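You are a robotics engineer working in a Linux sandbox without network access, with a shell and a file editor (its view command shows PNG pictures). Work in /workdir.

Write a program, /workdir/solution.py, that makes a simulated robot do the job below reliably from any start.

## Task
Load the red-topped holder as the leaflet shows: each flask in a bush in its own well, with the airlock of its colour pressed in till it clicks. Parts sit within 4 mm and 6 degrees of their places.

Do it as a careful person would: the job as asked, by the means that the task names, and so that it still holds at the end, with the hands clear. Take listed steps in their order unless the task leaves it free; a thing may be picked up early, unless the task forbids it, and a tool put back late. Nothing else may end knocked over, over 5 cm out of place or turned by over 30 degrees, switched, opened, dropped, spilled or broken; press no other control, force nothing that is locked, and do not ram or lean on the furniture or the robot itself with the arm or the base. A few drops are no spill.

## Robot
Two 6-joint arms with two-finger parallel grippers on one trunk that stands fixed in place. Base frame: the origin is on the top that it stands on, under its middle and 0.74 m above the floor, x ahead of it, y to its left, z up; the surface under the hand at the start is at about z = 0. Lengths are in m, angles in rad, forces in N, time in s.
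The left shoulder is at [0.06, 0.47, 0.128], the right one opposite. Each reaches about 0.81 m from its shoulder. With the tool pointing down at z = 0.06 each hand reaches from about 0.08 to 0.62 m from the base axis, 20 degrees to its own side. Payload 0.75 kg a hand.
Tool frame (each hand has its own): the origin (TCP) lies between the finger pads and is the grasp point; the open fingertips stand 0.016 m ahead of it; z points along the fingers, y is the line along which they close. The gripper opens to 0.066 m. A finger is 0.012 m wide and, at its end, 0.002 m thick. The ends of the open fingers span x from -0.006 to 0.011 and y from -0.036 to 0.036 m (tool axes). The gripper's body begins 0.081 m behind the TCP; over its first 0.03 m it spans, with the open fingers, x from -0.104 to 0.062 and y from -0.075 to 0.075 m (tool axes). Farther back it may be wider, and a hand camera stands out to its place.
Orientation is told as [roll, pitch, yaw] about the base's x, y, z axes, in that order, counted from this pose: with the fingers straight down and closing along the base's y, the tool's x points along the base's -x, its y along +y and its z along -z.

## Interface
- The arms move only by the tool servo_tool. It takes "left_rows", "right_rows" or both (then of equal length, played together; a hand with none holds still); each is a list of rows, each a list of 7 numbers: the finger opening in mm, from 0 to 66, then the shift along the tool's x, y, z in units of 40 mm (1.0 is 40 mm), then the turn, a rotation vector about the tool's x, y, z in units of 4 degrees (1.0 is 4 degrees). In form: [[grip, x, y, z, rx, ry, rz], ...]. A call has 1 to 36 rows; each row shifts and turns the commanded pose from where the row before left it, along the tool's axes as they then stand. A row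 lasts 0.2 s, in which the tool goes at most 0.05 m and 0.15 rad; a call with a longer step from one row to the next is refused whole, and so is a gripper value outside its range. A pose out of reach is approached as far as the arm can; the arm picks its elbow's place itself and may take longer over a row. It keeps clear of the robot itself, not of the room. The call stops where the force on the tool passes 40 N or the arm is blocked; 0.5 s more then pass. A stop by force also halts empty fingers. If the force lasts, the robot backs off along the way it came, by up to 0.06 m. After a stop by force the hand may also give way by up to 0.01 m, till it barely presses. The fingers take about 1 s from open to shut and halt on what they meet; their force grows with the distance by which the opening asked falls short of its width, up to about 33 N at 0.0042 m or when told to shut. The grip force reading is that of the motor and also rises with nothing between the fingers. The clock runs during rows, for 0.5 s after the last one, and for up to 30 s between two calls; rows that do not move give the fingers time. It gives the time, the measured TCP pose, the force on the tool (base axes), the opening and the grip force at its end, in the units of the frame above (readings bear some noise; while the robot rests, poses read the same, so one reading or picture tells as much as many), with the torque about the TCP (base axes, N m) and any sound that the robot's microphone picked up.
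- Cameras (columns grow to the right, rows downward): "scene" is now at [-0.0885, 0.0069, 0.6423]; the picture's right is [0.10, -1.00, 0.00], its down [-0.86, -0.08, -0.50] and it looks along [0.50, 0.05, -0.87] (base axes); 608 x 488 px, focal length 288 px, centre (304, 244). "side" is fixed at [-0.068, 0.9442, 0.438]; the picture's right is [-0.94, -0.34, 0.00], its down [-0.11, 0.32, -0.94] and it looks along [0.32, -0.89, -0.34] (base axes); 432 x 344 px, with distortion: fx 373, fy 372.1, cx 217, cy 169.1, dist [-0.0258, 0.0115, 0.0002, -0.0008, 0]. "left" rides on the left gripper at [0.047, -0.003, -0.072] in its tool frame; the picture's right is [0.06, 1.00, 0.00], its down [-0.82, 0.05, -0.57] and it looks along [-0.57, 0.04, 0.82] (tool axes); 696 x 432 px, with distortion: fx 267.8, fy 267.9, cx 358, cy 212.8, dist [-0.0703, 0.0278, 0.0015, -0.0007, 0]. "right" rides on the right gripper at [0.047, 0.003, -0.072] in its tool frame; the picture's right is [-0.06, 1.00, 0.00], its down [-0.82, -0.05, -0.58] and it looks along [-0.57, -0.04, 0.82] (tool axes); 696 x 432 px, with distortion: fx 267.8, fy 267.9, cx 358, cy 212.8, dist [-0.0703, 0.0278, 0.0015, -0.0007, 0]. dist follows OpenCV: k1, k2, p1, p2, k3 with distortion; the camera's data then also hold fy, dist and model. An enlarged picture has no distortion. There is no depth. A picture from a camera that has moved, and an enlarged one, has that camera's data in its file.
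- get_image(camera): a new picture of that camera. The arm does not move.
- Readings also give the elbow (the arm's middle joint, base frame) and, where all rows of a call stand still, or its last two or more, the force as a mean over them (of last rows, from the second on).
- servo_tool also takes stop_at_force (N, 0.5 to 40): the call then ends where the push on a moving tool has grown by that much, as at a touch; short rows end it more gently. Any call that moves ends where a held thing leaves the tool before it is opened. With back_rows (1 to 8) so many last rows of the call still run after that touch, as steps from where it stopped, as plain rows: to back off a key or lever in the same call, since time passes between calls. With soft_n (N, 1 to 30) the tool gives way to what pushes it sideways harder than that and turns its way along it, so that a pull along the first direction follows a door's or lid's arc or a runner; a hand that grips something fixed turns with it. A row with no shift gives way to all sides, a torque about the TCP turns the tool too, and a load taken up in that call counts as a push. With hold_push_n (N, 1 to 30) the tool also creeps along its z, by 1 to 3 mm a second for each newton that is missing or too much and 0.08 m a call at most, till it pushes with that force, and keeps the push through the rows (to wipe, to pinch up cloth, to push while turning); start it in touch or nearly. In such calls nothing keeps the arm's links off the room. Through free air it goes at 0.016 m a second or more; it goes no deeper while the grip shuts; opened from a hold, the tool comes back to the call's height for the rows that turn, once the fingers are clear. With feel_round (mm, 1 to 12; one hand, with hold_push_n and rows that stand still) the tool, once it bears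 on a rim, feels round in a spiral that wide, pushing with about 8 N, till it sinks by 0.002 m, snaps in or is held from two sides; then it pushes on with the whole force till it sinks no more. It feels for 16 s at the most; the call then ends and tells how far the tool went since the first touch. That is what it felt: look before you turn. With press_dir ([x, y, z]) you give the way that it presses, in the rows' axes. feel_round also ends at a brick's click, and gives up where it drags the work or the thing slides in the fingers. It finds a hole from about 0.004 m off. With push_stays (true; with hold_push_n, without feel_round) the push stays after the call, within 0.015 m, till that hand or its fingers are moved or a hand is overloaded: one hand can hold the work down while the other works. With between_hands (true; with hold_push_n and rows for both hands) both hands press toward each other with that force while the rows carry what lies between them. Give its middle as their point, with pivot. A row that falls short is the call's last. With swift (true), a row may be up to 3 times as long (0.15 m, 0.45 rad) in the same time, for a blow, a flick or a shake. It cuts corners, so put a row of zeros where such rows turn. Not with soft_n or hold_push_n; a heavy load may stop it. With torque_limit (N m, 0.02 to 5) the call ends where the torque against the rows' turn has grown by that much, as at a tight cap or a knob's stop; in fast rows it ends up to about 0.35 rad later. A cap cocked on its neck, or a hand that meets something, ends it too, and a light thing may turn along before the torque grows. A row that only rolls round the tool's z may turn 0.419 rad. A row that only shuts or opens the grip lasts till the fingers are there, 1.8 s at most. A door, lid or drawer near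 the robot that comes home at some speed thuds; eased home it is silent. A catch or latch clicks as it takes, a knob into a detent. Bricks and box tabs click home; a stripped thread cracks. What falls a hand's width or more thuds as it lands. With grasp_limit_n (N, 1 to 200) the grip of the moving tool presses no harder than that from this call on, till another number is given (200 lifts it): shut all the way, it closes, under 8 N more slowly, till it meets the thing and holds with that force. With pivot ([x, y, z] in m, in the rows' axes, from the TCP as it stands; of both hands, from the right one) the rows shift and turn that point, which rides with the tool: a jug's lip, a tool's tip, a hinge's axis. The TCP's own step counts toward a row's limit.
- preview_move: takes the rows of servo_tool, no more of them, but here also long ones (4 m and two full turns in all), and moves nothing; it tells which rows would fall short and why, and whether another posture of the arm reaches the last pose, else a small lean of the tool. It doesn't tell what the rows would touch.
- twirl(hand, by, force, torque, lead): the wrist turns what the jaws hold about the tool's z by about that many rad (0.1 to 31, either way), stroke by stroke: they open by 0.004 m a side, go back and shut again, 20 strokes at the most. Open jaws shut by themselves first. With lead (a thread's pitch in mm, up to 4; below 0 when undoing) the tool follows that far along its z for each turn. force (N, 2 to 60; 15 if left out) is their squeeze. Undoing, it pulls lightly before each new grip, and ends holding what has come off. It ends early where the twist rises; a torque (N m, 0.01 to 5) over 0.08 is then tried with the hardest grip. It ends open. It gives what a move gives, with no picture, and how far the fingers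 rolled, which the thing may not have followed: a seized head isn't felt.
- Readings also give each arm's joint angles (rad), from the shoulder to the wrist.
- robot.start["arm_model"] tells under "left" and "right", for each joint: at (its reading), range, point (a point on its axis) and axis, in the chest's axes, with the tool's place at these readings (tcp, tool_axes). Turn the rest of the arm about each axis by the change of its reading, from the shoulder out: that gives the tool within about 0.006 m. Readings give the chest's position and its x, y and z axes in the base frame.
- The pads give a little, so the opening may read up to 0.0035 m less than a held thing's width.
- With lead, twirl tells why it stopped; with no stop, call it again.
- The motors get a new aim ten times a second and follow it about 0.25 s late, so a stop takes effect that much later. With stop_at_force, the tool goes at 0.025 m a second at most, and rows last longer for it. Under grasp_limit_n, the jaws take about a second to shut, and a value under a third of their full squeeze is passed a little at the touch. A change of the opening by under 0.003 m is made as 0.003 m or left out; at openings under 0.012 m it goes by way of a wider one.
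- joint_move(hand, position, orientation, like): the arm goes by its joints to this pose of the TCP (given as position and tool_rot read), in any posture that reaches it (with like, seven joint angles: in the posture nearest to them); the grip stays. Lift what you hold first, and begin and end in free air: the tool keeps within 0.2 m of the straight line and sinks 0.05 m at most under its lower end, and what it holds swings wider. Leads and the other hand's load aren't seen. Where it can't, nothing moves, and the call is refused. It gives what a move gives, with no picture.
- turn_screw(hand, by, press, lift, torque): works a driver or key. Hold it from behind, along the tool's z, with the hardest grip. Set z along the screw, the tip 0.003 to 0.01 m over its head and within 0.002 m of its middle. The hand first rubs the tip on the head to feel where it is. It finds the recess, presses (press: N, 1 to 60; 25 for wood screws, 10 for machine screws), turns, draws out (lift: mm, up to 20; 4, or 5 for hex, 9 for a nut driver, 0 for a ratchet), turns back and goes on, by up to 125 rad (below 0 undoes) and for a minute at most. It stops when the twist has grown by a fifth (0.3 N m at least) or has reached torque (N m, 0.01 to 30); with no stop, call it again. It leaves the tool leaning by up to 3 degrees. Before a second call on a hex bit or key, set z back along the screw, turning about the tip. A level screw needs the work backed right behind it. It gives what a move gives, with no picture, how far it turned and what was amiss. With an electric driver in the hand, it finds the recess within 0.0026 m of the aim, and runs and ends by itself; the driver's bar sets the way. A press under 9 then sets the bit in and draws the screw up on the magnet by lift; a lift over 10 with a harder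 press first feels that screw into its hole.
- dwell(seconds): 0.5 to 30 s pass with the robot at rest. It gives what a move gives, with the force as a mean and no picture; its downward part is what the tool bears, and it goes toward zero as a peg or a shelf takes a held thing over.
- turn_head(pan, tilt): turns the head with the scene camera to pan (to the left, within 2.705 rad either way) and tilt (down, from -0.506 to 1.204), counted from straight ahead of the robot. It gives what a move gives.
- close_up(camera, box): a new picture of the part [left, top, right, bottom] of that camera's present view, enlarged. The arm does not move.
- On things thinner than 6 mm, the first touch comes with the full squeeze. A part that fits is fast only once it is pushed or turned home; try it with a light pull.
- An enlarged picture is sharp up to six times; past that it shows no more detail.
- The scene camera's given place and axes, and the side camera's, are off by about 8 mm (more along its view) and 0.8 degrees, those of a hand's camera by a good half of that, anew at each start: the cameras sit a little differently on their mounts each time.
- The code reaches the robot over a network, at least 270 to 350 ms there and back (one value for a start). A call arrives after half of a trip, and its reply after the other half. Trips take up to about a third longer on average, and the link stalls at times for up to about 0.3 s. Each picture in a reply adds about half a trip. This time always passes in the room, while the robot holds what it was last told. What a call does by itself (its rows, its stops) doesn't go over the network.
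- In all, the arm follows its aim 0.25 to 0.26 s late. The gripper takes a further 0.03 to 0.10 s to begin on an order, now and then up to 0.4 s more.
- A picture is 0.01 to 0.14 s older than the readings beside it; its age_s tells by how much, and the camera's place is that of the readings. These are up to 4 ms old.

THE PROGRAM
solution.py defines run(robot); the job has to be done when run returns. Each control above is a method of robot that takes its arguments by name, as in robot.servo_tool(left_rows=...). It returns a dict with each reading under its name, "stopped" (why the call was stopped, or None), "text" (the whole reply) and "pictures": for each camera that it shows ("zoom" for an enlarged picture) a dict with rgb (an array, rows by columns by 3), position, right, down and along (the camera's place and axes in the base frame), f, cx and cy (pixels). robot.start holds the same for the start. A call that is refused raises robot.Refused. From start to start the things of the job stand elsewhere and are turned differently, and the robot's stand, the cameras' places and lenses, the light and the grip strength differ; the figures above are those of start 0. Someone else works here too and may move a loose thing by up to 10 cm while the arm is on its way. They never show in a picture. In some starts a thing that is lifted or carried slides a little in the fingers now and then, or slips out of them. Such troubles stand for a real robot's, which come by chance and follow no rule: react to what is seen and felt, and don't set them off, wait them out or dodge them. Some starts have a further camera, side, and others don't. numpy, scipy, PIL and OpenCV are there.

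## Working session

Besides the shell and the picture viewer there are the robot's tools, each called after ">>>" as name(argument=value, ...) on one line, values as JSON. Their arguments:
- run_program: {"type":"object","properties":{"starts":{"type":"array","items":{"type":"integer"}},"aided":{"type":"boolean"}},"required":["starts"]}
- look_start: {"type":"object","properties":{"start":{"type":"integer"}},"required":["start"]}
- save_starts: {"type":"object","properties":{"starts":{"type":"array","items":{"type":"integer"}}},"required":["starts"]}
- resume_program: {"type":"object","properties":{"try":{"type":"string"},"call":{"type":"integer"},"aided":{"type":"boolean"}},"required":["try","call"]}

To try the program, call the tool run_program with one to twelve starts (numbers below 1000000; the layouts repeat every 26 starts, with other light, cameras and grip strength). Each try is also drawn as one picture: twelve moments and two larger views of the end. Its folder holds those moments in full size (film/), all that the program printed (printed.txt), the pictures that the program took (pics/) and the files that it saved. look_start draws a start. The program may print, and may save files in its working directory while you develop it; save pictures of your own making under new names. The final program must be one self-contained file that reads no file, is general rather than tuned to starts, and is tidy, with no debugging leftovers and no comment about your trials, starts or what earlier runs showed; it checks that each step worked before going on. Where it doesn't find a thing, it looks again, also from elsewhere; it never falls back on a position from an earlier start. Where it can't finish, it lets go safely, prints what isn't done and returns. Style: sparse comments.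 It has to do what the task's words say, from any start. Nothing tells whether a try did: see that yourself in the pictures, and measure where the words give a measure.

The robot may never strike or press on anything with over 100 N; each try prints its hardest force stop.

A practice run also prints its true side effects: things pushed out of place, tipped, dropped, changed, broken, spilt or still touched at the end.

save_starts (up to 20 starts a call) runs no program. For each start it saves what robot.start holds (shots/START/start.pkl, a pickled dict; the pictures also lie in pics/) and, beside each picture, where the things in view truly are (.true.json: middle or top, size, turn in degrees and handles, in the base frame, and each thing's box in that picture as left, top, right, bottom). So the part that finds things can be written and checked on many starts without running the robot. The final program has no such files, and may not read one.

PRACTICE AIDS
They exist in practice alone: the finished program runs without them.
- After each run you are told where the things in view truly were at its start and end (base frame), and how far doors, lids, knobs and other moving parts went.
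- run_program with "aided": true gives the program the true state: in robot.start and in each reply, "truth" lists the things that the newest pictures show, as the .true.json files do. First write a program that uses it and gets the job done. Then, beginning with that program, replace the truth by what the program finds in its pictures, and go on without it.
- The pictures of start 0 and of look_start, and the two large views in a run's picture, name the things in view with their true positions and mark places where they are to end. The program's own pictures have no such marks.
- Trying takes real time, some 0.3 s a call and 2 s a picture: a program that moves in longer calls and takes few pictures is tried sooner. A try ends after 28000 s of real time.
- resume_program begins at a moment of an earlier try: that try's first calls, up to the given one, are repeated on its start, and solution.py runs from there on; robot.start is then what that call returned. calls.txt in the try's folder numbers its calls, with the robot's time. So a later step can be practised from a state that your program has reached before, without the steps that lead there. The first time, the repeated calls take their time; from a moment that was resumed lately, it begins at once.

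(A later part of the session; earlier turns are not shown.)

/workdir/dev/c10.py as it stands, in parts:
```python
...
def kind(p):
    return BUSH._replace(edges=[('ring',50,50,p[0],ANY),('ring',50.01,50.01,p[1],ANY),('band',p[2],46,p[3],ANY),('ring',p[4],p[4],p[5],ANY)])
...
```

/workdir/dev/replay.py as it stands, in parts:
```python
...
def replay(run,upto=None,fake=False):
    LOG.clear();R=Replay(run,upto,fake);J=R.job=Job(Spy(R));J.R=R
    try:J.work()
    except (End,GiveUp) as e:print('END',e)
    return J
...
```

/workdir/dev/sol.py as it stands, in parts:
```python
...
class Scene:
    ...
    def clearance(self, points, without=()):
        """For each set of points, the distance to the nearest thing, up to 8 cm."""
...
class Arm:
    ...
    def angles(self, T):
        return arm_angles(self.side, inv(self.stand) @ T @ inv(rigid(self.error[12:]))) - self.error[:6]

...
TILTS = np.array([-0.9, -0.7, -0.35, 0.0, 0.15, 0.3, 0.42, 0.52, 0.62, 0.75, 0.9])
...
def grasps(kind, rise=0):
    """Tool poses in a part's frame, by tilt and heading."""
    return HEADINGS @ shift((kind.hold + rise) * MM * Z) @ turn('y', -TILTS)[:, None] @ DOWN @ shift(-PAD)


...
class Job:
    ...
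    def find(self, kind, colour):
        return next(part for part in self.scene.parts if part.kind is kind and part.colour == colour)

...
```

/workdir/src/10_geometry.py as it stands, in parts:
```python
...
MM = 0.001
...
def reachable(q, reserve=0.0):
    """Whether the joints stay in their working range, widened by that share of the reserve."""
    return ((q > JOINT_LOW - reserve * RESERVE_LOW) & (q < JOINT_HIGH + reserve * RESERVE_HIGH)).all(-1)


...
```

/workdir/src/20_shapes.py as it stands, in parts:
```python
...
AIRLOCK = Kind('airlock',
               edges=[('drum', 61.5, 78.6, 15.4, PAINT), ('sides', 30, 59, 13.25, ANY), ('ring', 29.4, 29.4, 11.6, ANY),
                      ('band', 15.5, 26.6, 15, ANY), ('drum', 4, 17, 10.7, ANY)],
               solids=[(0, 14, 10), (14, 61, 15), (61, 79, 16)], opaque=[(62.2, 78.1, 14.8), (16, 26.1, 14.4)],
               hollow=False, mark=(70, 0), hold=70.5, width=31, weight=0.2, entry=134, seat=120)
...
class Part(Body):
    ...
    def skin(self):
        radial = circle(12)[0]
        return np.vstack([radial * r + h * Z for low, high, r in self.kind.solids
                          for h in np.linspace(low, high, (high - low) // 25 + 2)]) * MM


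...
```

```bash
cd /workdir && cat src/20_shapes.py; tail -12 runs/013_start21/printed.txt; ls runs/013_start21/pics | tail -8; cat dev/lab.py dev/wrap.py
```

```text
# ---------------------------------------------------------------- the things' shapes

BRIGHT, DARK, BLACK, PAINT, ANY = range(5)
HUES = {'red': 2, 'yellow': 44, 'green': 135, 'blue': 220}

# Edge samples: where, along what, toward which side the cue holds, and the cue.
Contour = namedtuple('Contour', 'point tangent inward cue')

# Turned parts, in mm from the foot. Solids and opaque pieces are (from, to, radius).
# Entry and seat are the foot's heights over the table where it goes in and where it rests.
Kind = namedtuple('Kind', 'name edges solids opaque hollow mark hold width weight entry seat', defaults=[None] * 8)
BUSH = Kind('bush',
            edges=[('drum', 38.2, 50, 29.5, BRIGHT), ('drum', 0, 44, 27.2, BRIGHT),
                   ('ring', 50.2, 50.2, 25.6, DARK), ('ring', 1.2, 1.2, 24, DARK)],
            solids=[(0, 38, 27.2), (38, 50, 30)], opaque=[(2, 49, 26), (39, 49, 28.8)], hollow=True,
            mark=(50, 27.6), hold=48, width=58, weight=0.3, entry=45, seat=8)
FLASK = Kind('flask',
             edges=[('band', 64, 82, 23.1, PAINT), ('band', 109.2, 119.2, 14.1, PAINT),
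                    ('ring', 128, 128, 13.7, DARK), ('ring', 128, 128, 11.2, BRIGHT)],
             solids=[(0, 92, 23), (92, 102, 20), (102, 128, 14.2)], opaque=[(3, 81, 22)], hollow=False,
             mark=(73, 23.1), hold=120, width=28, weight=2.6, entry=58, seat=6)
AIRLOCK = Kind('airlock',
               edges=[('drum', 61.5, 78.6, 15.4, PAINT), ('sides', 30, 59, 13.25, ANY), ('ring', 29.4, 29.4, 11.6, ANY),
                      ('band', 15.5, 26.6, 15, ANY), ('drum', 4, 17, 10.7, ANY)],
               solids=[(0, 14, 10), (14, 61, 15), (61, 79, 16)], opaque=[(62.2, 78.1, 14.8), (16, 26.1, 14.4)],
               hollow=False, mark=(70, 0), hold=70.5, width=31, weight=0.2, entry=134, seat=120)

# Outlines that suit the hand's camera: a bush in the fingers' shade, and a flask from above.
HELD_BUSH = [('ring', 50, 50, 28.8, ANY), ('ring', 50, 50, 25.9, ANY),
             ('band', 2.4, 46, 27.4, ANY), ('ring', -0.3, -0.3, 24.3, ANY)]
FLASK_NECK = FLASK.edges[1:]


def samples(point, tangent, inward, cue):
    return Contour(point, np.broadcast_to(tangent, point.shape), np.broadcast_to(inward, point.shape),
                   np.full(len(point), cue))


def joined(contours):
    return Contour(*(np.concatenate(column) for column in zip(*contours)))


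def chosen(contour, keep):
    return Contour(*(column[keep] for column in contour))


def line(a, b, inward, cue, step):
    count = max(int(norm(b - a) / step), 2)
    return samples(a + np.outer((np.arange(count) + 0.5) / count, b - a), unit(b - a), inward, cue)


def circle(count):
    angle = np.arange(count) * 2 * np.pi / count
    c, s = np.cos(angle), np.sin(angle)
    return np.stack([c, s, 0 * c], 1), np.stack([-s, c, 0 * c], 1)


def rectangle(middle, half, cue, step, trim):
    return [line(middle + out * half[k] - along * (half[1 - k] - trim),
                 middle + out * half[k] + along * (half[1 - k] - trim), -out, cue, step)
            for k, out, along in ((0, X, Y), (0, -X, Y), (1, Y, X), (1, -Y, X))]


def box_distance(points, middle, half):
    d = np.abs(points - middle) - half
    return norm(np.maximum(d, 0), axis=-1) + np.minimum(d.max(-1), 0)


def drum_distance(radial, height, low, high, radius):
    a, b = radial - radius, np.maximum(low - height, height - high)
    return np.hypot(np.maximum(a, 0), np.maximum(b, 0)) + np.minimum(np.maximum(a, b), 0)


class Body:
    """A rigid thing at the pose T, with edges that a camera can find."""
    colour, lowest = None, 0.0

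    def __init__(self, T):
        self.T = T

    @property
    def foot(self):
        return self.T[:3, 3]

    def at(self, T):
        twin = copy(self)
        twin.T = T
        return twin

    def mark(self, eye):
        """A point amid its most telling patch, as seen from the eye."""
        return apply(self.T, self.patch)

    def contour(self, eye):
        c, R = self.edges(apply(inv(self.T), eye)), self.T[:3, :3]
        return Contour(apply(self.T, c.point), c.tangent @ R.T, c.inward @ R.T, c.cue)


class Part(Body):
    def __init__(self, kind, colour, T=None, forms=None):
        super().__init__(T)
        self.kind, self.colour, self.forms = kind, colour, forms or kind.edges
        self.height = kind.solids[-1][1] * MM

    def __str__(self):
        return f'{self.colour} {self.kind.name}' if self.colour else self.kind.name

    @property
    def axis(self):
        return self.T[:3, 2]

    @property
    def top(self):
        return self.foot + self.axis * self.height

    @property
    def middle(self):
        return self.foot + self.axis * self.height / 2

    @property
    def handle(self):
        return self.foot + self.axis * self.kind.hold * MM

    @property
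    def lowest(self):
        up, out = self.axis[2], norm(self.axis[:2])
        return self.foot[2] + MM * min(h * up - r * out for *ends, r in self.kind.solids for h in ends)

    def mark(self, eye):
        height, radius = self.kind.mark
        toward = unit(np.cross(self.axis, np.cross(eye - self.foot, self.axis)))
        return self.foot + (self.axis * height + toward * radius) * MM

    def edges(self, eye):
        away = max(norm(eye[:2]), 1e-6)
        toward = np.r_[eye[:2] / away, 0]
        out = []
        for form, low, high, radius, cue in self.forms:
            radial, tangent = circle(int(radius * 1.4) + 20)
            low, high, radius = low * MM, high * MM, radius * MM
            if form == 'ring':
                out.append(samples(radial * radius + low * Z, tangent, -radial, cue))
                continue
            near = radial @ eye > radius
            for height, inward in () if form == 'sides' else ((low, Z), (high, -Z)):
                rim = radial * radius + height * Z
                if form == 'drum' and (height - eye[2]) * inward[2] > 0:
                    out.append(samples(rim[~near], tangent[~near], -radial[~near], cue))
                else:
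                    out.append(samples(rim[near], tangent[near], inward, cue))
            if away > 1.2 * radius:
                c = radius / away
                for s in np.sqrt(1 - c * c) * np.array([1, -1]):
                    side = c * toward + s * np.array([-toward[1], toward[0], 0])
                    out.append(line(side * radius + low * Z, side * radius + high * Z, -side, cue, 3 * MM))
        contour = joined(out)
        return chosen(contour, ~self.covers(contour.point, eye, self.kind.opaque))

    def covers(self, points, eye, pieces):
        """Which points these pieces hide from the eye, all in the part's own frame."""
        ray = unit(eye - points)
        a = (ray[:, :2] ** 2).sum(1) + 1e-12
        b = (ray[:, :2] * points[:, :2]).sum(1)
        hidden = np.zeros(len(points), bool)
        for low, high, radius in np.array(pieces) * MM:
            square = b * b - a * ((points[:, :2] ** 2).sum(1) - radius ** 2)
            t = (-b + np.outer([-1, 1], np.sqrt(np.maximum(square, 0)))) / a
            h = points[:, 2] + np.maximum(t, 0) * ray[:, 2]
            if self.kind.hollow:
                hidden |= (square > 0) & ((t > 0) & (h > low) & (h < high)).any(0)
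            else:
                hidden |= (square > 0) & (t[1] > 0) & (h.max(0) > low) & (h.min(0) < high)
        return hidden

    def may_hide(self, points, eye):
        return norm(np.cross(self.middle - eye, unit(points[::4] - eye)), axis=1).min() < self.height / 2 + 25 * MM

    def hides(self, points, eye):
        own = inv(self.T)
        return self.covers(apply(own, points), apply(own, eye), self.kind.solids)

    def distance(self, points):
        d = points - self.foot
        height = d @ self.axis
        radial = np.sqrt(np.maximum((d * d).sum(-1) - height ** 2, 0))
        return np.min([drum_distance(radial, height, *piece) for piece in np.array(self.kind.solids) * MM], 0)

    def skin(self):
        radial = circle(12)[0]
        return np.vstack([radial * r + h * Z for low, high, r in self.kind.solids
                          for h in np.linspace(low, high, (high - low) // 25 + 2)]) * MM


class Block(Body):
    """A screwed-down block with round holes: the holder or one of the white racks. Sizes in mm."""

    def __init__(self, colour, half, height, rows, columns, bore):
        super().__init__(np.eye(4))
        self.colour, self.half, self.height, self.bore = colour, np.array(half) * MM, height * MM, bore * MM
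        self.bores = grid(rows, columns, [0]) * MM
        self.patch = self.height * Z

    def well(self, k):
        return apply(self.T, self.bores[k])

    def edges(self, eye):
        radial, tangent = circle(int(self.bore / MM) + 4)
        cue = PAINT if self.colour else BRIGHT
        contour = joined(rectangle(self.patch, self.half, cue, 7 * MM, 10 * MM) + [
            samples(bore + self.patch + radial * self.bore, tangent, radial, cue) for bore in self.bores])
        if self.colour:
            contour.point[((eye - contour.point) * contour.inward).sum(1) < 0, 2] -= 2 * MM
        return contour

    def distance(self, points):
        return box_distance(apply(inv(self.T), points), 0, np.r_[self.half, self.height])

    def corners(self):
        return apply(self.T, grid([-1, 1], [-1, 1], [0, 1]) * np.r_[self.half, self.height])

    def level(self, points, margin=0.0):
        """The height of its top, of a hole's floor or of the table beside it."""
        flat = apply(inv(self.T), points)[..., :2]
        in_hole = norm(flat[..., None, :] - self.bores[:, :2], axis=-1).min(-1) < self.bore - margin
        return (np.abs(flat) < self.half).all(-1) * np.where(in_hole, 6 * MM, self.height)

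    def may_hide(self, points, eye):
        return points[:, 2].min() < self.height - 4 * MM and norm(points[0] - self.foot) < 0.35

    def hides(self, points, eye):
        share = (self.height - points[:, 2:]) / (eye[2] - points[:, 2:])
        return (share[:, 0] > 0) & (self.level(points + share * (eye - points)) == self.height)


HOLDER = Block('red', (100.3, 135.3), 44.8, (-34.6, 50.4), (85, 0, -85), 28)
RACKS = [Block(None, (77, 77), 32, (-39.8, 39.8), (-39.8, 39.8), 24.3),
         Block(None, (52.7, 52.7), 18.5, (-31, 31), (-31, 31), 11)]
WELL_NAMES = ['A1', 'B1', 'C1', 'A2', 'B2', 'C2']


class Leaflet(Body):
    """The leaning board. Places on its sheet are given in mm up and to the left."""
    colour = 'red'
    sheet = shift(5 * MM * Z) @ turn('y', -59.4 * DEG)
    plan = np.array([45, -100.7, 0]) * MM
    discs = plan + grid([-11.8, 17.3], [29.1, 0, -29.1], [0]) * MM
    icons = np.array([(259, -90.5, 0), (259, -191.5, 0), (171, 111.5, 0), (171, 10.5, 0)]) * MM
    patch = apply(sheet, plan + np.array([3, 14.5, 0]) * MM)

    def edges(self, eye):
        half = np.array([150, 210]) * MM
        rules = [line(np.array([up, -201, 0]) * MM, np.array([up, 201, 0]) * MM, X, ANY, 16 * MM)
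                 for up in (94.5, 182.3, 269.3)]
        c = joined(rectangle(self.plan, np.array([34.2, 46.3]) * MM, PAINT, 3 * MM, 3 * MM) + rules
                   + rectangle(half[0] * X, half, BRIGHT, 14 * MM, 5 * MM))
        R = self.sheet[:3, :3]
        return Contour(apply(self.sheet, c.point), c.tangent @ R.T, c.inward @ R.T, c.cue)

    def distance(self, points):
        return box_distance(apply(inv(self.T @ self.sheet), points), [0.145, 0, -0.15], [0.157, 0.212, 0.15])

    def corners(self):
        return apply(self.T @ self.sheet, grid([0, 0.3], [-0.21, 0.21], [0]))


class Silhouette(Body):
    """A black piece of the robot, outlined by straight edges. The first corner is a point inside it."""

    def __init__(self, corners, step):
        super().__init__(np.eye(4))
        self.patch = corners[1:].mean(0)
        self.lines = joined(line(a, b, unit(corners[0] - (a + b) / 2), BLACK, step)
                            for a, b in zip(corners[1:], corners[2:]))

    def edges(self, eye):
        return self.lines


FOOT_PLATES = [Silhouette((np.array([(0, 0, 5), (102, 36, 9), (102, -42, 9), (101.6, -42, 1.2), (42, -101.6, 1.2),
                                     (-42, -101.6, 1.2), (-86, -57.6, 1.2)]) + [60, 470, 0]) * [1, sign, 1] * MM, 4 * MM)
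               for sign in (1, -1)]
FINGERTIPS = [Silhouette(np.array([(3, 39, -6), (13.5, 46, -10.5), (10.7, 39, 5), (8.6, 33, 15.7), (-2.4, 33, 16.3),
                                   (-7.5, 33, -18)]) * [1, sign, 1] * MM, MM) for sign in (1, -1)]
POST = Part(Kind('post', [], [(0, 14, 58), (14, 70, 48), (70, 620, 32)]), None, turn('y', -0.1))
# The arms keep out of the whole space over their foot plates.
PEDESTALS = [Part(Kind('pedestal', [], [(0, 88, 116), (88, 155, 55)]), None, shift(shoulder * [1, 1, 0]))
             for shoulder in SHOULDER.values()]
PLATE_HEIGHT, PLATE_RADIUS = 16 * MM, 103 * MM
# The bench, to which the holder is screwed, stands in a corner: the walls' distances ahead and to the right of it.
WALL_AHEAD, WALL_RIGHT = 0.46, 0.895
[308 536] gripped 30.40
[310 538] load yellow airlock 0.85 [  0.3  -0.   -1.1 -10.2  -4.4   2.9] TRUE-off [-2.4 -0.8  2.9] tilt 1
[310 538] vantage [0. 0. 0.] 60.00 60.00
[312 544] load yellow airlock 0.95 [ 0.2 -0.  -0.3 -0.9 -3.6  0.3] TRUE-off [-1.1 -0.3  0.9] tilt 1
[312 544] aim False 0.85 0.56 0.55 [-0.4  0.4  0.8]
[313 546] over [ 0.1  0.2 19.7] [0.8 0.7 1.8]
[314 548] in [0.4 0.4 7.5] [ 0.6 -0.3  2.5]
[314 549]    !! servo_tool None snap
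[315 549] press 8 [-1.4 -2.4  0.2] 0.60 [ 1.4  2.5 13.4]
Stopped, as the next part is not in sight or cannot be reached. Not done: airlock for green.
[326 560] cpu 59.61 wall 825.19
..........................................................................................................................................................................................................................................................................................................................................................................................................................................................................................................................................................................................................................................................................................................................................................................................................................................................................................................................................................................................................................................................................................................................................................................................................................................................................................................................................................................................................................................................................................................................................................................................................................................................................................................................................................................................................................................................................................................................................................................................................................................................................................................................................................................................................................................................................................................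..........................................................................................................................................................................................................................................................................................
363_zoom.json
363_zoom.png
364_zoom.json
364_zoom.png
365_zoom.json
365_zoom.png
366_zoom.json
366_zoom.png
import sys,glob,json,pickle,time
sys.path.insert(0,'/workdir/dev')
from off import loadpic,truth,mont
from sol import *
import sol
np.set_printoptions(precision=2,suppress=True,linewidth=200)
KIND={'bush':BUSH,'flask':FLASK,'airlock':AIRLOCK}
def tpart(t):
    w=t['name'].split();p=Part(KIND[w[-1]],None if w[-1]=='bush' else w[0]);p.T=shift(np.array(t['centre'][:2]+[t['foot_top_z'][0]]));p.t=t;return p
def stitch(base,tiles,k=3):
    rgb=cv2.resize(base['rgb'],None,fx=k,fy=k,interpolation=cv2.INTER_CUBIC);d=dict(base,f=base['f']*k,cx=base['cx']*k,cy=base['cy']*k,rgb=rgb)
    for t in tiles:
        s=d['f']/t['f'];A=np.array([[s,0,d['cx']-.5-s*(t['cx']-.5)],[0,s,d['cy']-.5-s*(t['cy']-.5)]])
        cv2.warpAffine(t['rgb'],A,rgb.shape[1::-1],rgb,cv2.INTER_CUBIC,cv2.BORDER_TRANSPARENT)
    return d
def canvas(v,k=1,g=.75): return np.ascontiguousarray(cv2.resize((255*np.clip(v.rgb/255,0,1)**g).astype(np.uint8)[:,:,::-1],None,fx=k,fy=k,interpolation=cv2.INTER_CUBIC))
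def draw(im,v,b,k=1):
    e=find_edges(v,b,2)
    for u,o,w in zip(e.pixel,e.offset,e.weight):
        cv2.circle(im,tuple(np.rint(((u+.5)*k-.5)*4).astype(int).tolist()),4 if k>1 else 3,(0,255,0) if abs(o)<1.2 and w>.5 else (255,0,255),-1,cv2.LINE_AA,2)
def crop(v,bs,p,half=75,k=2):
    im=canvas(v,k)
    for b in bs:draw(im,v,b,k)
    return cv2.getRectSubPix(im,(int(2*half*k),int(2*half*k)),tuple((v.project(p)*k).tolist()))
def mosaics():
    for s,run in ((1,'004'),(4,'007'),(12,'007'),(22,'007')):
        D=f'/workdir/runs/{run}_start{s}/pics/'
        yield s,stitch(loadpic(sorted(glob.glob(D+'*scene.png'))[-1]),[loadpic(f) for f in sorted(glob.glob(D+'*zoom.png'))[:6]]+([loadpic('/workdir/runs/003_start1/pics/001_zoom.png')] if s==1 else []))

import pickle,time,traceback
np.set_printoptions(precision=1,suppress=True,linewidth=220)
LOG=[];MOVES=[];STATE={}
def trace(*a):
    print('[%d %.0f]'%(len(LOG)-1,STATE.get('t',0)),*['%.2f'%x if isinstance(x,(float,np.floating)) else x for x in a])
def moved(arm,path,push,free,start):
    MOVES.append(dict(n=len(LOG)-1,side=arm.side,path=np.array(path),start=start,q=arm.q,cmd=arm_angles(arm.side,arm.command),way=arm.way,sag=arm.sag,stick=arm.stick,push=push,free=free,load=arm.load.kind.name if arm.load else None,err=(arm.tool-arm.pose(path[-1]))[:3,3],F=arm.sense('ft_force')))
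def truly(part):
    c=[t for t in STATE.get('truth') or [] if part.kind.name in t['name'] and (part.colour or '') in t['name'].split()+['']]
    if not c or part.T is None:return ''
    t=min(c,key=lambda t:norm(t['centre']-part.middle));return 'TRUE-off %s tilt %s'%((part.middle-t['centre'])/MM,t['tilt'])
class Spy:
    def __init__(s,r):
        s.r=r;s.start=r.start;s.Refused=r.Refused;s.note('start',{},r.start)
    def note(s,name,k,r):
        STATE.update({a:r[a] for a in('t','truth') if r.get(a) is not None})
        if r.get('stopped') or r.get('heard'):trace('   !!',name,r.get('stopped'),r.get('heard'))
        LOG.append((name,k,dict(r,text='',pictures={c:{a:b for a,b in p.items() if a!='rgb'} for c,p in (r.get('pictures') or {}).items()})))
    def __getattr__(s,name):
        def f(**k):
            try:r=getattr(s.r,name)(**k)
            except s.Refused as e:LOG.append((name,k,str(e)));raise
            s.note(name,k,r);return r
        return f
main=globals().get('run')
def run(robot):
    t0=time.process_time();w0=time.time()
    try:main(Spy(robot))
    except Exception:traceback.print_exc(file=__import__('sys').stdout)
    finally:
        pickle.dump((LOG,MOVES),open('log.pkl','wb'));trace('cpu',time.process_time()-t0,'wall',time.time()-w0);print('.'*2500)
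```

```bash
cd /workdir && cat src/50_arm.py; grep -n "green airlock" runs/013_start21/printed.txt | head; ls runs/013_start21
```

```text
# ---------------------------------------------------------------- the robot

class Link:
    """The connection to the robot, with its latest readings and what it has heard."""

    def __init__(self, robot):
        self.robot, self.reading, self.sounds = robot, dict(robot.start), ''

    def call(self, name, **arguments):
        try:
            reply = getattr(self.robot, name)(**arguments)
        except self.robot.Refused as refusal:
            raise Retry(f'{name} was refused: {refusal}') from None
        self.reading.update(reply)
        self.sounds += str(reply.get('heard') or '')
        return reply

    def overview(self, pan):
        """The scene camera's picture, three times enlarged, pieced together from close-ups."""
        if norm(np.subtract(self.reading['head pan, tilt'], (pan, 0.95))) > 0.03:
            self.call('turn_head', pan=pan, tilt=0.95)
        whole = self.robot.start['pictures']['scene']
        height, width = whole['rgb'].shape[:2]
        mosaic = dict(rgb=np.zeros((3 * height, 3 * width, 3), np.uint8), **{k: 3 * whole[k] for k in ('f', 'cx', 'cy')})
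        w, h = width // 3 + 4, height // 3 + 3
        for left, top in product((0, (width - w) // 2, width - w), (height // 5, height // 5 + h - 4)):
            tile = self.call('close_up', camera='scene', box=[left, top, left + w, top + h])['pictures']['zoom']
            k = mosaic['f'] / tile['f']
            warp = np.c_[k * np.eye(2), [mosaic[c] - 0.5 - k * (tile[c] - 0.5) for c in ('cx', 'cy')]]
            cv2.warpAffine(tile['rgb'], warp, (3 * width, 3 * height), mosaic['rgb'], cv2.INTER_CUBIC,
                           cv2.BORDER_TRANSPARENT)
        view = View(mosaic, camera_pose(tile))
        view.open[:3 * (height // 5 + 3)] = view.open[3 * (top + h - 3):] = False
        return view


class Arm:
    """One arm. Joint angles are those of the readings; poses are true ones, by the fitted errors."""
    error_spread = np.r_[0.03, 0.03, 0.03, 0.06, 0.04, 0.05, spreads(3, 2, 0.2, 0.2), spreads(1.5, 1.5, 0.5, 0.5)]

    def __init__(self, link, side):
        self.link, self.side, self.shoulder = link, side, SHOULDER[side]
        self.rest = shift([0.26, 1.05 * self.shoulder[1], 0.32]) @ DOWN
        self.error, self.sightings = np.zeros(18), []
        self.opening, self.load, self.eye = WIDE_OPEN, None, None
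        self.command = self.read
        self.way, self.sag, self.stick = np.zeros((3, 6))

    def sense(self, name):
        return np.array(self.link.reading[f'{self.side}_{name}'])

    @property
    def read(self):
        return rigid(np.r_[self.sense('position'), Rotation.from_euler('xyz', self.sense('tool_rot')).as_rotvec()]) @ DOWN

    @property
    def q(self):
        return arm_angles(self.side, self.read)

    @property
    def tool(self):
        return self.pose(self.q)

    @property
    def held(self):
        return self.load.at(self.tool @ self.load.T)

    @property
    def stand(self):
        return shift(self.shoulder) @ rigid(self.error[6:12]) @ shift(-self.shoulder)

    def pose(self, q):
        return self.stand @ arm_frames(self.side, q + self.error[:6])[2] @ rigid(self.error[12:])

    def angles(self, T):
        return arm_angles(self.side, inv(self.stand) @ T @ inv(rigid(self.error[12:]))) - self.error[:6]

    def skin(self, T, opening):
        """Surface points of the fingers, the palm, the forearm and the upper arm at these tool poses."""
        q, pieces = self.angles(T) + self.error[:6], gripper_pieces(opening)
        upper_arm = shift(self.shoulder) @ turn('z', q[..., 0]) @ turn('y', q[..., 1])
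        return [apply(T, np.vstack(pieces[:6])), apply(T, np.vstack(pieces[6:])),
                apply(self.stand @ arm_frames(self.side, q)[0], FOREARM_SKIN), apply(self.stand @ upper_arm, UPPER_ARM_SKIN)]

    # Seeing

    def picture(self):
        return self.link.call('get_image', camera=self.side)['pictures'][self.side]

    def find_fingers(self):
        """Finds how the camera sits on the hand, from the open fingertips."""
        picture = self.picture()
        eye = View(picture, inv(self.read) @ camera_pose(picture))
        register(eye, FINGERTIPS, 64, spreads(6, 6, 0.1, 0.5))
        eye.quality = min(agreement(eye, tip) for tip in FINGERTIPS)
        eye.open = ~eye.region(gripper_pieces(WIDE_OPEN)[:6], 3)
        trace('fingers', self.side, eye.quality, eye.foot / MM)  #D
        if self.eye is None or eye.quality > self.eye.quality:
            self.eye = eye

    def look(self):
        view = View(self.picture(), self.tool @ self.eye.T)
        fingers = gripper_pieces(self.sense('gripper_width') / MM)[:6]
        view.open = ~view.region([apply(self.tool, piece) for piece in fingers], 3)
        return view

    def learn(self, camera, information):
        """Refits the arm's errors with one more measured pose of its camera."""
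        doubt = inv(information / 4 + np.diag(spreads(30, 30, 8, 8) ** -2)) + np.diag(spreads(0.5, 0.5, 0.1, 0.1) ** 2)
        self.sightings.append((self.q, inv(camera), np.linalg.cholesky(inv(doubt)).T))
        q, seen, weight = map(np.array, zip(*self.sightings))

        def misfit(x):
            self.error = x * self.error_spread
            return np.r_[(weight @ unrigid(seen @ self.pose(q) @ self.eye.T)[..., None]).ravel(), x]

        misfit(least_squares(misfit, self.error / self.error_spread, loss='soft_l1', f_scale=3).x)

    # Moving

    def friction(self, q):
        return (np.array([2.4, 11, 6, 2, 5.2, 2.3]) + [0, 1.35, 0, 0, 0, 0] * np.abs(torques(self.side, q, 0)[0])) / 1000

    def lead(self, q, push):
        """How far the command has to lie from q to outweigh friction and load, and to push down."""
        weight, pushing = torques(self.side, q, push - (self.load.kind.weight if self.load else 0))
        droop = np.array([0, 3.3, 2, 0, 0, 0]) / 1000 * weight
        return self.sag - droop + self.way * (self.friction(q) + self.stick) + pushing / STIFFNESS

    def play(self, poses):
        """Commands these poses row by row."""
        rows = []
        for T in poses:
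            step = unrigid(inv(self.command) @ T)
            count = int(max(norm(step[:3]) / 0.049, norm(step[3:]) / 0.148)) + 1
            stages = rigid(np.outer(np.arange(count + 1) / count, step))
            rows += list(unrigid(inv(stages[:-1]) @ stages[1:]) / np.repeat([40 * MM, 4 * DEG], 3))
            self.command = T
        for batch in np.array_split(np.c_[np.full(len(rows), self.opening), rows], -(-len(rows) // 36)):
            reply = self.link.call('servo_tool', **{f'{self.side}_rows': batch.tolist()})
            if reply['stopped'] or 'out of reach' in reply['text']:
                self.way = self.way * (not reply['stopped'])
                self.command = arm_frames(self.side, self.q + self.lead(self.q, 0))[2]
                if reply['stopped'] or norm((self.command - poses[-1])[:3, 3]) > 10 * MM:
                    raise Retry(reply['stopped'] or f'the {self.side} arm fell short')
                return

    def follow(self, path, push=0.0, free=True):
        """Goes through these joint angles; in free air it learns from where it comes to rest."""
        start = anchor = self.q
        commands = []
        for q in path:
            dragged = np.clip(anchor, q - 0.0007, q + 0.0007)
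            self.way, anchor = np.where(dragged != anchor, np.sign(dragged - anchor), self.way), dragged
            commands.append(q + self.lead(q, push))
        self.play(arm_frames(self.side, np.array(commands + commands[-1:]))[2])
        moved(self, path, push, free, start)  #D
        if free:
            short = np.clip(path[-1] - self.q, -0.012, 0.012)
            self.sag = np.clip(self.sag + 0.3 * short, -0.03, 0.03)
            self.stick = np.clip(self.stick + 0.12 * self.way * short, -0.3 * self.friction(path[-1]), 0.012)

    def paced(self, path, stride):
        """The path cut into rows no longer than the stride, easing in and out."""
        steps = unrigid(inv(self.pose(path[:-1])) @ self.pose(path[1:]))
        length = np.maximum(norm(steps[:, :3], axis=1), norm(steps[:, 3:], axis=1) / 3) + 1e-9
        gone = np.cumsum(length) - length / 2
        stride = np.minimum(stride, np.minimum(8 * MM + 0.8 * gone, 4 * MM + 0.6 * (length.sum() - gone)))
        clock = np.r_[0, np.cumsum(length / stride)]
        ticks = np.linspace(0, clock[-1], int(clock[-1]) + 2)[1:]
        return np.stack([np.interp(ticks, clock, joint) for joint in path.T], 1)

    def glide(self, T, stride=20 * MM, free=True):
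        """Goes straight to the pose T."""
        path = self.angles(self.tool @ rigid(np.outer(np.linspace(0, 1, 30), unrigid(inv(self.tool) @ T))))
        if not reachable(path[-1], 1):
            raise Retry(f'the {self.side} arm does not reach that far')
        self.follow(self.paced(path, stride), free=free)

    def backed(self, T, distance):
        """The pose T drawn back along the fingers by that distance, or as far as the arm reaches."""
        poses = T @ shift(np.outer(np.linspace(-distance, 0, 13), Z))
        return poses[reachable(self.angles(poses), 0.6).argmax()]

    def settle(self, T, point, tolerance):
        """Nudges the joints till that point of the tool frame is where T puts it."""
        for _ in range(3):
            if norm((apply(self.tool, point) - apply(T, point)) * [1, 1, 0.4]) < tolerance:
                return
            self.follow([self.angles(T)])

    def grip(self, opening):
        self.opening = opening
        self.link.call('servo_tool', **{f'{self.side}_rows': [[opening, 0, 0, 0, 0, 0, 0]] * 2})

    def holds(self, kind):
        return self.opening == 0 and abs(self.sense('gripper_width') / MM - kind.width) < 5

    def reset(self):
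        """Goes to the resting pose by the joints, after which the commanded pose is known exactly."""
        self.link.call('joint_move', hand=self.side, position=self.rest[:3, 3].tolist(), orientation=[0, 0, 0])
        self.command, self.way, self.sag = self.rest, np.zeros(6), self.sag / 2
15:[9 4] found green airlock 0.75 [ 245.1 -451.1   15.8] 89.80 TRUE-off [1.6 0.5 1. ] tilt 89
calls.txt
film
film.png
log.pkl
pics
printed.txt
solution.py
```

```bash
cd /workdir && cat > dev/d1.py <<'E'
from replay import *
import io,contextlib
with contextlib.redirect_stdout(io.StringIO()):
    J=replay('013_start21')
p=J.find(AIRLOCK,'green')
print(p.T, p.foot/MM,p.top/MM)
for t in sol.STATE['truth']:
    if 'green airlock' in t['name']: print(t)
v=None
R=J.R
J.link=None
for a in J.arms: pass
import copyreg
try:
    pickle.dump(dict(parts=[(x.kind.name,x.colour,x.T) for x in J.scene.parts]),open('tmp/s21.pkl','wb'))
except Exception as e: print(e)
arm=J.arms[1]
for rise in (0,12):
    holds=grasps(AIRLOCK,rise)
    poses=(p.T@holds).reshape(-1,4,4)
    q=arm.angles(poses); ok=reachable(q)
    print('rise',rise,ok.sum())
    sk=arm.skin(poses,51)
    g=np.array([J.scene.clearance(s,[p]) for s in sk]).T/MM
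    for k in np.flatnonzero(poses[:,2,2]<-0.55):
        print(TILTS[k//30],k%30*12,ok[k],q[k],g[k],poses[k,:3,2])
E
cd dev && timeout 500 python d1.py 2>&1 | tail -120
```

```text
[[-0.01  0.03 -1.    0.24]
 [-0.   -1.   -0.03 -0.45]
 [-1.    0.    0.01  0.02]
 [ 0.    0.    0.    1.  ]] [ 244.93 -451.3    15.41] [ 165.97 -453.69   16.5 ]
[Errno 2] No such file or directory: 'tmp/s21.pkl'
rise 0 66
-0.9 144 False [-1.74 -0.21  3.05  0.62  1.08 -2.08] [-43.67 -43.24   4.95  80.  ] [ 0.6   0.48 -0.64]
-0.9 156 False [-1.84 -0.57  3.12  0.56  1.21 -2.11] [-42.25 -43.8  -14.59  80.  ] [ 0.6   0.34 -0.72]
-0.9 168 False [-2.19 -1.04  3.16  0.41  1.57 -2.29] [-42.98 -43.56 -15.58  80.  ] [ 0.61  0.18 -0.77]
-0.9 180 False [ 2.57 -1.18  3.16 -0.37  1.69  2.54] [-42.72 -42.43 -11.54  80.  ] [ 0.61  0.02 -0.79]
-0.9 192 False [ 1.96 -0.77  3.12 -0.58  1.25  2.12] [-40.54 -43.56 -13.88  80.  ] [ 0.62 -0.14 -0.77]
-0.9 204 False [ 1.82 -0.42  3.05 -0.63  1.11  2.05] [-41.02 -43.79   7.93  80.  ] [ 0.62 -0.3  -0.72]
-0.9 216 False [ 1.76 -0.14  2.98 -0.64  1.08  2.  ] [-39.16 -43.24  18.68  80.  ] [ 0.63 -0.44 -0.64]
-0.7 156 False [-2.37 -0.17  3.13  0.37  1.07 -2.56] [-42.42 -43.79 -23.08  80.  ] [ 0.75  0.28 -0.6 ]
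-0.7 168 False [-2.78 -0.37  3.16  0.13  1.2  -2.85] [-43.42 -43.74 -30.59  80.  ] [ 0.75  0.16 -0.64]
-0.7 180 False [ 2.93 -0.43  3.16 -0.2   1.23  3.  ] [-43.09 -43.74 -31.88  80.  ] [ 0.76  0.02 -0.65]
-0.7 192 False [ 2.47 -0.31  3.13 -0.44  1.14  2.66] [-43.73 -43.74 -19.69  80.  ] [ 0.76 -0.11 -0.64]
-0.7 204 False [ 2.22 -0.12  3.07 -0.56  1.06  2.45] [-42.42 -43.79  -2.22  80.  ] [ 0.76 -0.24 -0.6 ]
0.62 0 False [ 2.96 -0.16  3.14 -0.19  1.04 -0.07] [-42.56 -40.73 -25.22  80.  ] [ 0.81  0.02 -0.59]
0.62 12 False [ 2.6  -0.1   3.11 -0.39  1.02 -0.36] [-42.8  -43.88 -18.67  80.  ] [ 0.81 -0.1  -0.58]
0.62 348 False [-2.89 -0.11  3.15  0.06  1.02  0.24] [-42.8  -43.88 -23.85  80.  ] [ 0.8   0.15 -0.58]
0.75 0 False [ 2.88 -0.62  3.17 -0.21  1.33 -0.2 ] [-40.11 -39.91 -30.13  80.  ] [ 0.72  0.02 -0.69]
0.75 12 False [ 2.37 -0.44  3.13 -0.46  1.17 -0.59] [-43.67 -43.48 -19.04  80.  ] [ 0.73 -0.12 -0.68]
0.75 24 False [ 2.13 -0.21  3.07 -0.56  1.07 -0.79] [-42.73 -43.61  -0.23  80.  ] [ 0.73 -0.26 -0.63]
0.75 36 False [ 2.    0.    3.   -0.6   1.04 -0.93] [-39.45 -44.    12.9   80.  ] [ 0.74 -0.38 -0.56]
0.75 324 False [-2.06 -0.03  3.07  0.51  1.01  0.82] [-42.39 -44.    -5.78  80.  ] [ 0.71  0.42 -0.56]
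0.75 336 False [-2.26 -0.29  3.13  0.39  1.11  0.67] [-42.73 -43.61 -22.4   80.  ] [ 0.71  0.3  -0.63]
0.75 348 False [-2.7  -0.55  3.17  0.16  1.3   0.36] [-43.67 -43.49 -32.16  80.  ] [ 0.72  0.16 -0.68]
0.9 0 False [ 2.55 -1.18  3.16 -0.36  1.66 -0.61] [-41.   -42.06 -11.63  80.  ] [ 0.61  0.02 -0.79]
0.9 12 False [ 1.96 -0.76  3.11 -0.56  1.24 -1.03] [-36.36 -42.46 -13.69  80.  ] [ 0.62 -0.14 -0.77]
0.9 24 False [ 1.82 -0.42  3.05 -0.61  1.09 -1.1 ] [-37.65 -42.27   8.13  80.  ] [ 0.62 -0.3  -0.72]
0.9 36 False [ 1.76 -0.14  2.97 -0.62  1.07 -1.15] [-37.68 -43.64  18.86  80.  ] [ 0.63 -0.44 -0.64]
0.9 324 False [-1.74 -0.21  3.05  0.59  1.07  1.07] [-42.69 -43.74   4.69  80.  ] [ 0.6   0.48 -0.64]
0.9 336 False [-1.85 -0.57  3.12  0.53  1.2   1.04] [-43.25 -42.97 -14.82  80.  ] [ 0.6   0.34 -0.72]
0.9 348 False [-2.2  -1.04  3.16  0.38  1.56  0.84] [-41.04 -42.45 -15.56  80.  ] [ 0.61  0.18 -0.77]
rise 12 75
-0.9 144 False [-1.88 -0.2   3.04  0.5   1.1  -2.12] [-43.5  -43.37   7.39  80.  ] [ 0.6   0.48 -0.64]
-0.9 156 False [-2.03 -0.53  3.1   0.43  1.24 -2.22] [-42.41 -43.96 -11.76  80.  ] [ 0.6   0.34 -0.72]
-0.9 168 False [-2.46 -0.91  3.14  0.25  1.54 -2.54] [-43.75 -43.39 -15.4   80.  ] [ 0.61  0.18 -0.77]
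-0.9 180 False [ 2.79 -1.02  3.14 -0.24  1.61  2.78] [-42.89 -42.26 -11.87  80.  ] [ 0.61  0.02 -0.79]
-0.9 192 False [ 2.17 -0.72  3.1  -0.46  1.29  2.27] [-43.88 -43.39 -11.26  80.  ] [ 0.62 -0.14 -0.77]
-0.9 204 False [ 1.96 -0.4   3.04 -0.53  1.14  2.12] [-42.41 -43.96  10.19  80.  ] [ 0.62 -0.3  -0.72]
-0.9 216 False [ 1.87 -0.14  2.97 -0.55  1.1   2.03] [-43.51 -43.37  20.33  80.  ] [ 0.63 -0.44 -0.64]
-0.7 156 False [-2.49 -0.14  3.1   0.27  1.08 -2.58] [-42.26 -43.62 -13.97  80.  ] [ 0.75  0.28 -0.6 ]
-0.7 168 False [-2.85 -0.31  3.13  0.08  1.17 -2.87] [-43.9  -43.9  -22.52  80.  ] [ 0.75  0.16 -0.64]
-0.7 180 False [ 2.98 -0.36  3.13 -0.16  1.2   3.03] [-43.26 -43.57 -21.55  80.  ] [ 0.76  0.02 -0.65]
-0.7 192 False [ 2.58 -0.27  3.1  -0.35  1.14  2.7 ] [-43.9  -43.9  -11.05  80.  ] [ 0.76 -0.11 -0.64]
-0.7 204 False [ 2.33 -0.11  3.05 -0.46  1.08  2.47] [-42.74 -43.63   3.44  80.  ] [ 0.76 -0.24 -0.6 ]
0.62 0 False [ 3.   -0.13  3.11 -0.15  1.05 -0.07] [-42.73 -40.89 -17.05  80.  ] [ 0.81  0.02 -0.59]
0.62 12 False [ 2.68 -0.08  3.08 -0.31  1.04 -0.35] [-43.38 -43.72  -8.38  80.  ] [ 0.81 -0.1  -0.58]
0.62 348 False [-2.93 -0.09  3.11  0.03  1.03  0.23] [-43.56 -43.72 -18.28  80.  ] [ 0.8   0.15 -0.58]
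0.75 0 False [ 2.95 -0.51  3.14 -0.17  1.27 -0.15] [-41.09 -39.74 -23.54  80.  ] [ 0.72  0.02 -0.69]
0.75 12 False [ 2.5  -0.38  3.1  -0.36  1.17 -0.53] [-43.87 -43.65 -11.76  80.  ] [ 0.73 -0.12 -0.68]
0.75 24 False [ 2.25 -0.19  3.05 -0.46  1.08 -0.76] [-43.01 -43.45   5.67  80.  ] [ 0.73 -0.26 -0.63]
0.75 36 False [ 2.11  0.01  2.98 -0.5   1.06 -0.92] [-42.16 -43.97  17.25  80.  ] [ 0.74 -0.38 -0.56]
0.75 324 False [-2.17 -0.02  3.05  0.39  1.03  0.82] [-42.44 -43.97  -1.24  80.  ] [ 0.71  0.42 -0.56]
0.75 336 False [-2.39 -0.25  3.1   0.29  1.11  0.63] [-43.78 -43.45 -14.65  80.  ] [ 0.71  0.3  -0.63]
0.75 348 False [-2.79 -0.46  3.14  0.09  1.24  0.31] [-43.84 -43.65 -24.49  80.  ] [ 0.72  0.16 -0.68]
0.9 0 False [ 2.78 -1.01  3.14 -0.23  1.58 -0.37] [-40.84 -42.23 -11.94  80.  ] [ 0.61  0.02 -0.79]
0.9 12 False [ 2.17 -0.71  3.1  -0.45  1.27 -0.87] [-43.52 -42.62 -11.07  80.  ] [ 0.62 -0.14 -0.77]
0.9 24 False [ 1.96 -0.4   3.04 -0.51  1.13 -1.03] [-43.08 -42.81  10.41  80.  ] [ 0.62 -0.3  -0.72]
0.9 36 False [ 1.87 -0.13  2.97 -0.53  1.09 -1.12] [-42.52 -43.48  20.53  80.  ] [ 0.63 -0.44 -0.64]
0.9 324 False [-1.88 -0.2   3.04  0.48  1.09  1.03] [-43.1  -43.57   7.15  80.  ] [ 0.6   0.48 -0.64]
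0.9 336 False [-2.03 -0.54  3.1   0.41  1.23  0.93] [-43.44 -42.81 -11.97  80.  ] [ 0.6   0.34 -0.72]
0.9 348 False [-2.47 -0.92  3.14  0.23  1.52  0.6 ] [-41.56 -42.62 -15.39  80.  ] [ 0.61  0.18 -0.77]
```

```bash
cd /workdir && ls shots/21/pics; python - <<'E'
import json,glob
for f in glob.glob('shots/21/pics/*scene*.true.json'):
    for t in json.load(open(f)): print(t)
E
python - <<'E'
import cv2,glob,numpy as np
a=cv2.imread('/workdir/shots/21/pics/000_scene.png');b=cv2.imread('/workdir/shots/21/pics/000_right.png')
a=cv2.resize(a,None,fx=1.6,fy=1.6,interpolation=cv2.INTER_CUBIC)
cv2.imwrite('/workdir/tmp/v21.png',a)
E
```

```text
000_left.json
000_left.png
000_left.true.json
000_right.json
000_right.png
000_right.true.json
000_scene.json
000_scene.png
000_scene.true.json
000_side.json
000_side.png
000_side.true.json
time_s
things
```

View /workdir/tmp/v21.png

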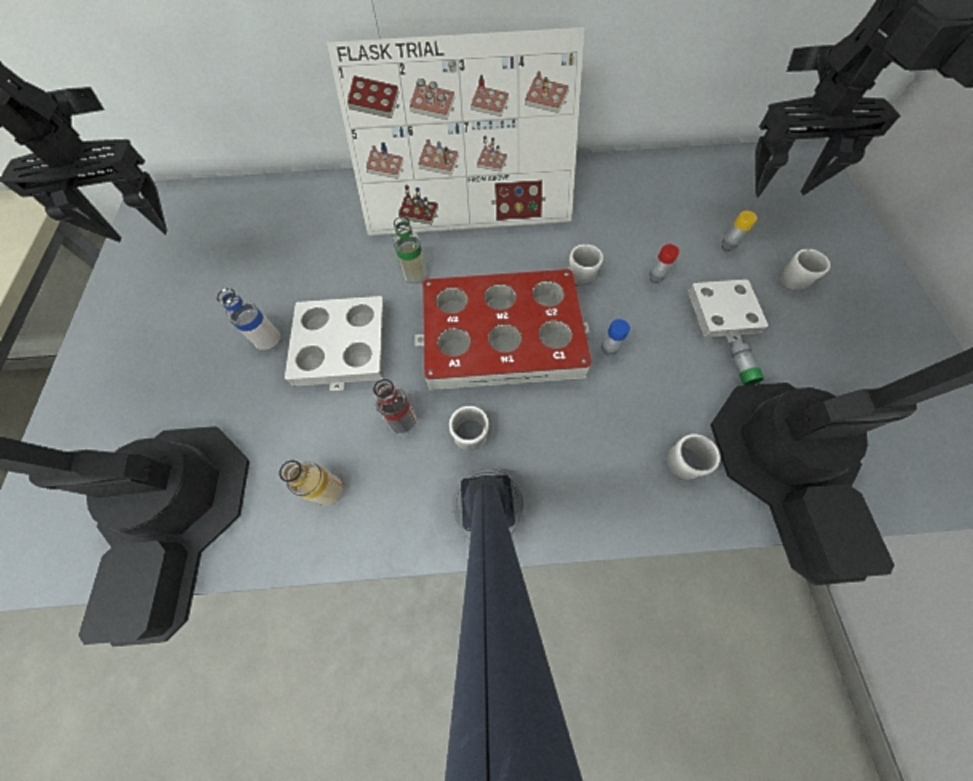

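>>> save_starts(starts=[47,73,99,125,64,90,116,53,79])

```text
shots/47: start.pkl, pics/000_scene.true.json, pics/000_right.true.json, pics/000_left.true.json, pics/000_side.true.json
shots/73: start.pkl, pics/000_scene.true.json, pics/000_right.true.json, pics/000_left.true.json, pics/000_side.true.json
shots/99: start.pkl, pics/000_scene.true.json, pics/000_right.true.json, pics/000_left.true.json, pics/000_side.true.json
shots/125: start.pkl, pics/000_scene.true.json, pics/000_right.true.json, pics/000_left.true.json, pics/000_side.true.json
shots/64: start.pkl, pics/000_scene.true.json, pics/000_right.true.json, pics/000_left.true.json, pics/000_side.true.json
shots/90: start.pkl, pics/000_scene.true.json, pics/000_right.true.json, pics/000_left.true.json, pics/000_side.true.json
shots/116: start.pkl, pics/000_scene.true.json, pics/000_right.true.json, pics/000_left.true.json, pics/000_side.true.json
shots/53: start.pkl, pics/000_scene.true.json, pics/000_right.true.json, pics/000_left.true.json, pics/000_side.true.json
shots/79: start.pkl, pics/000_scene.true.json, pics/000_right.true.json, pics/000_left.true.json, pics/000_side.true.json
```

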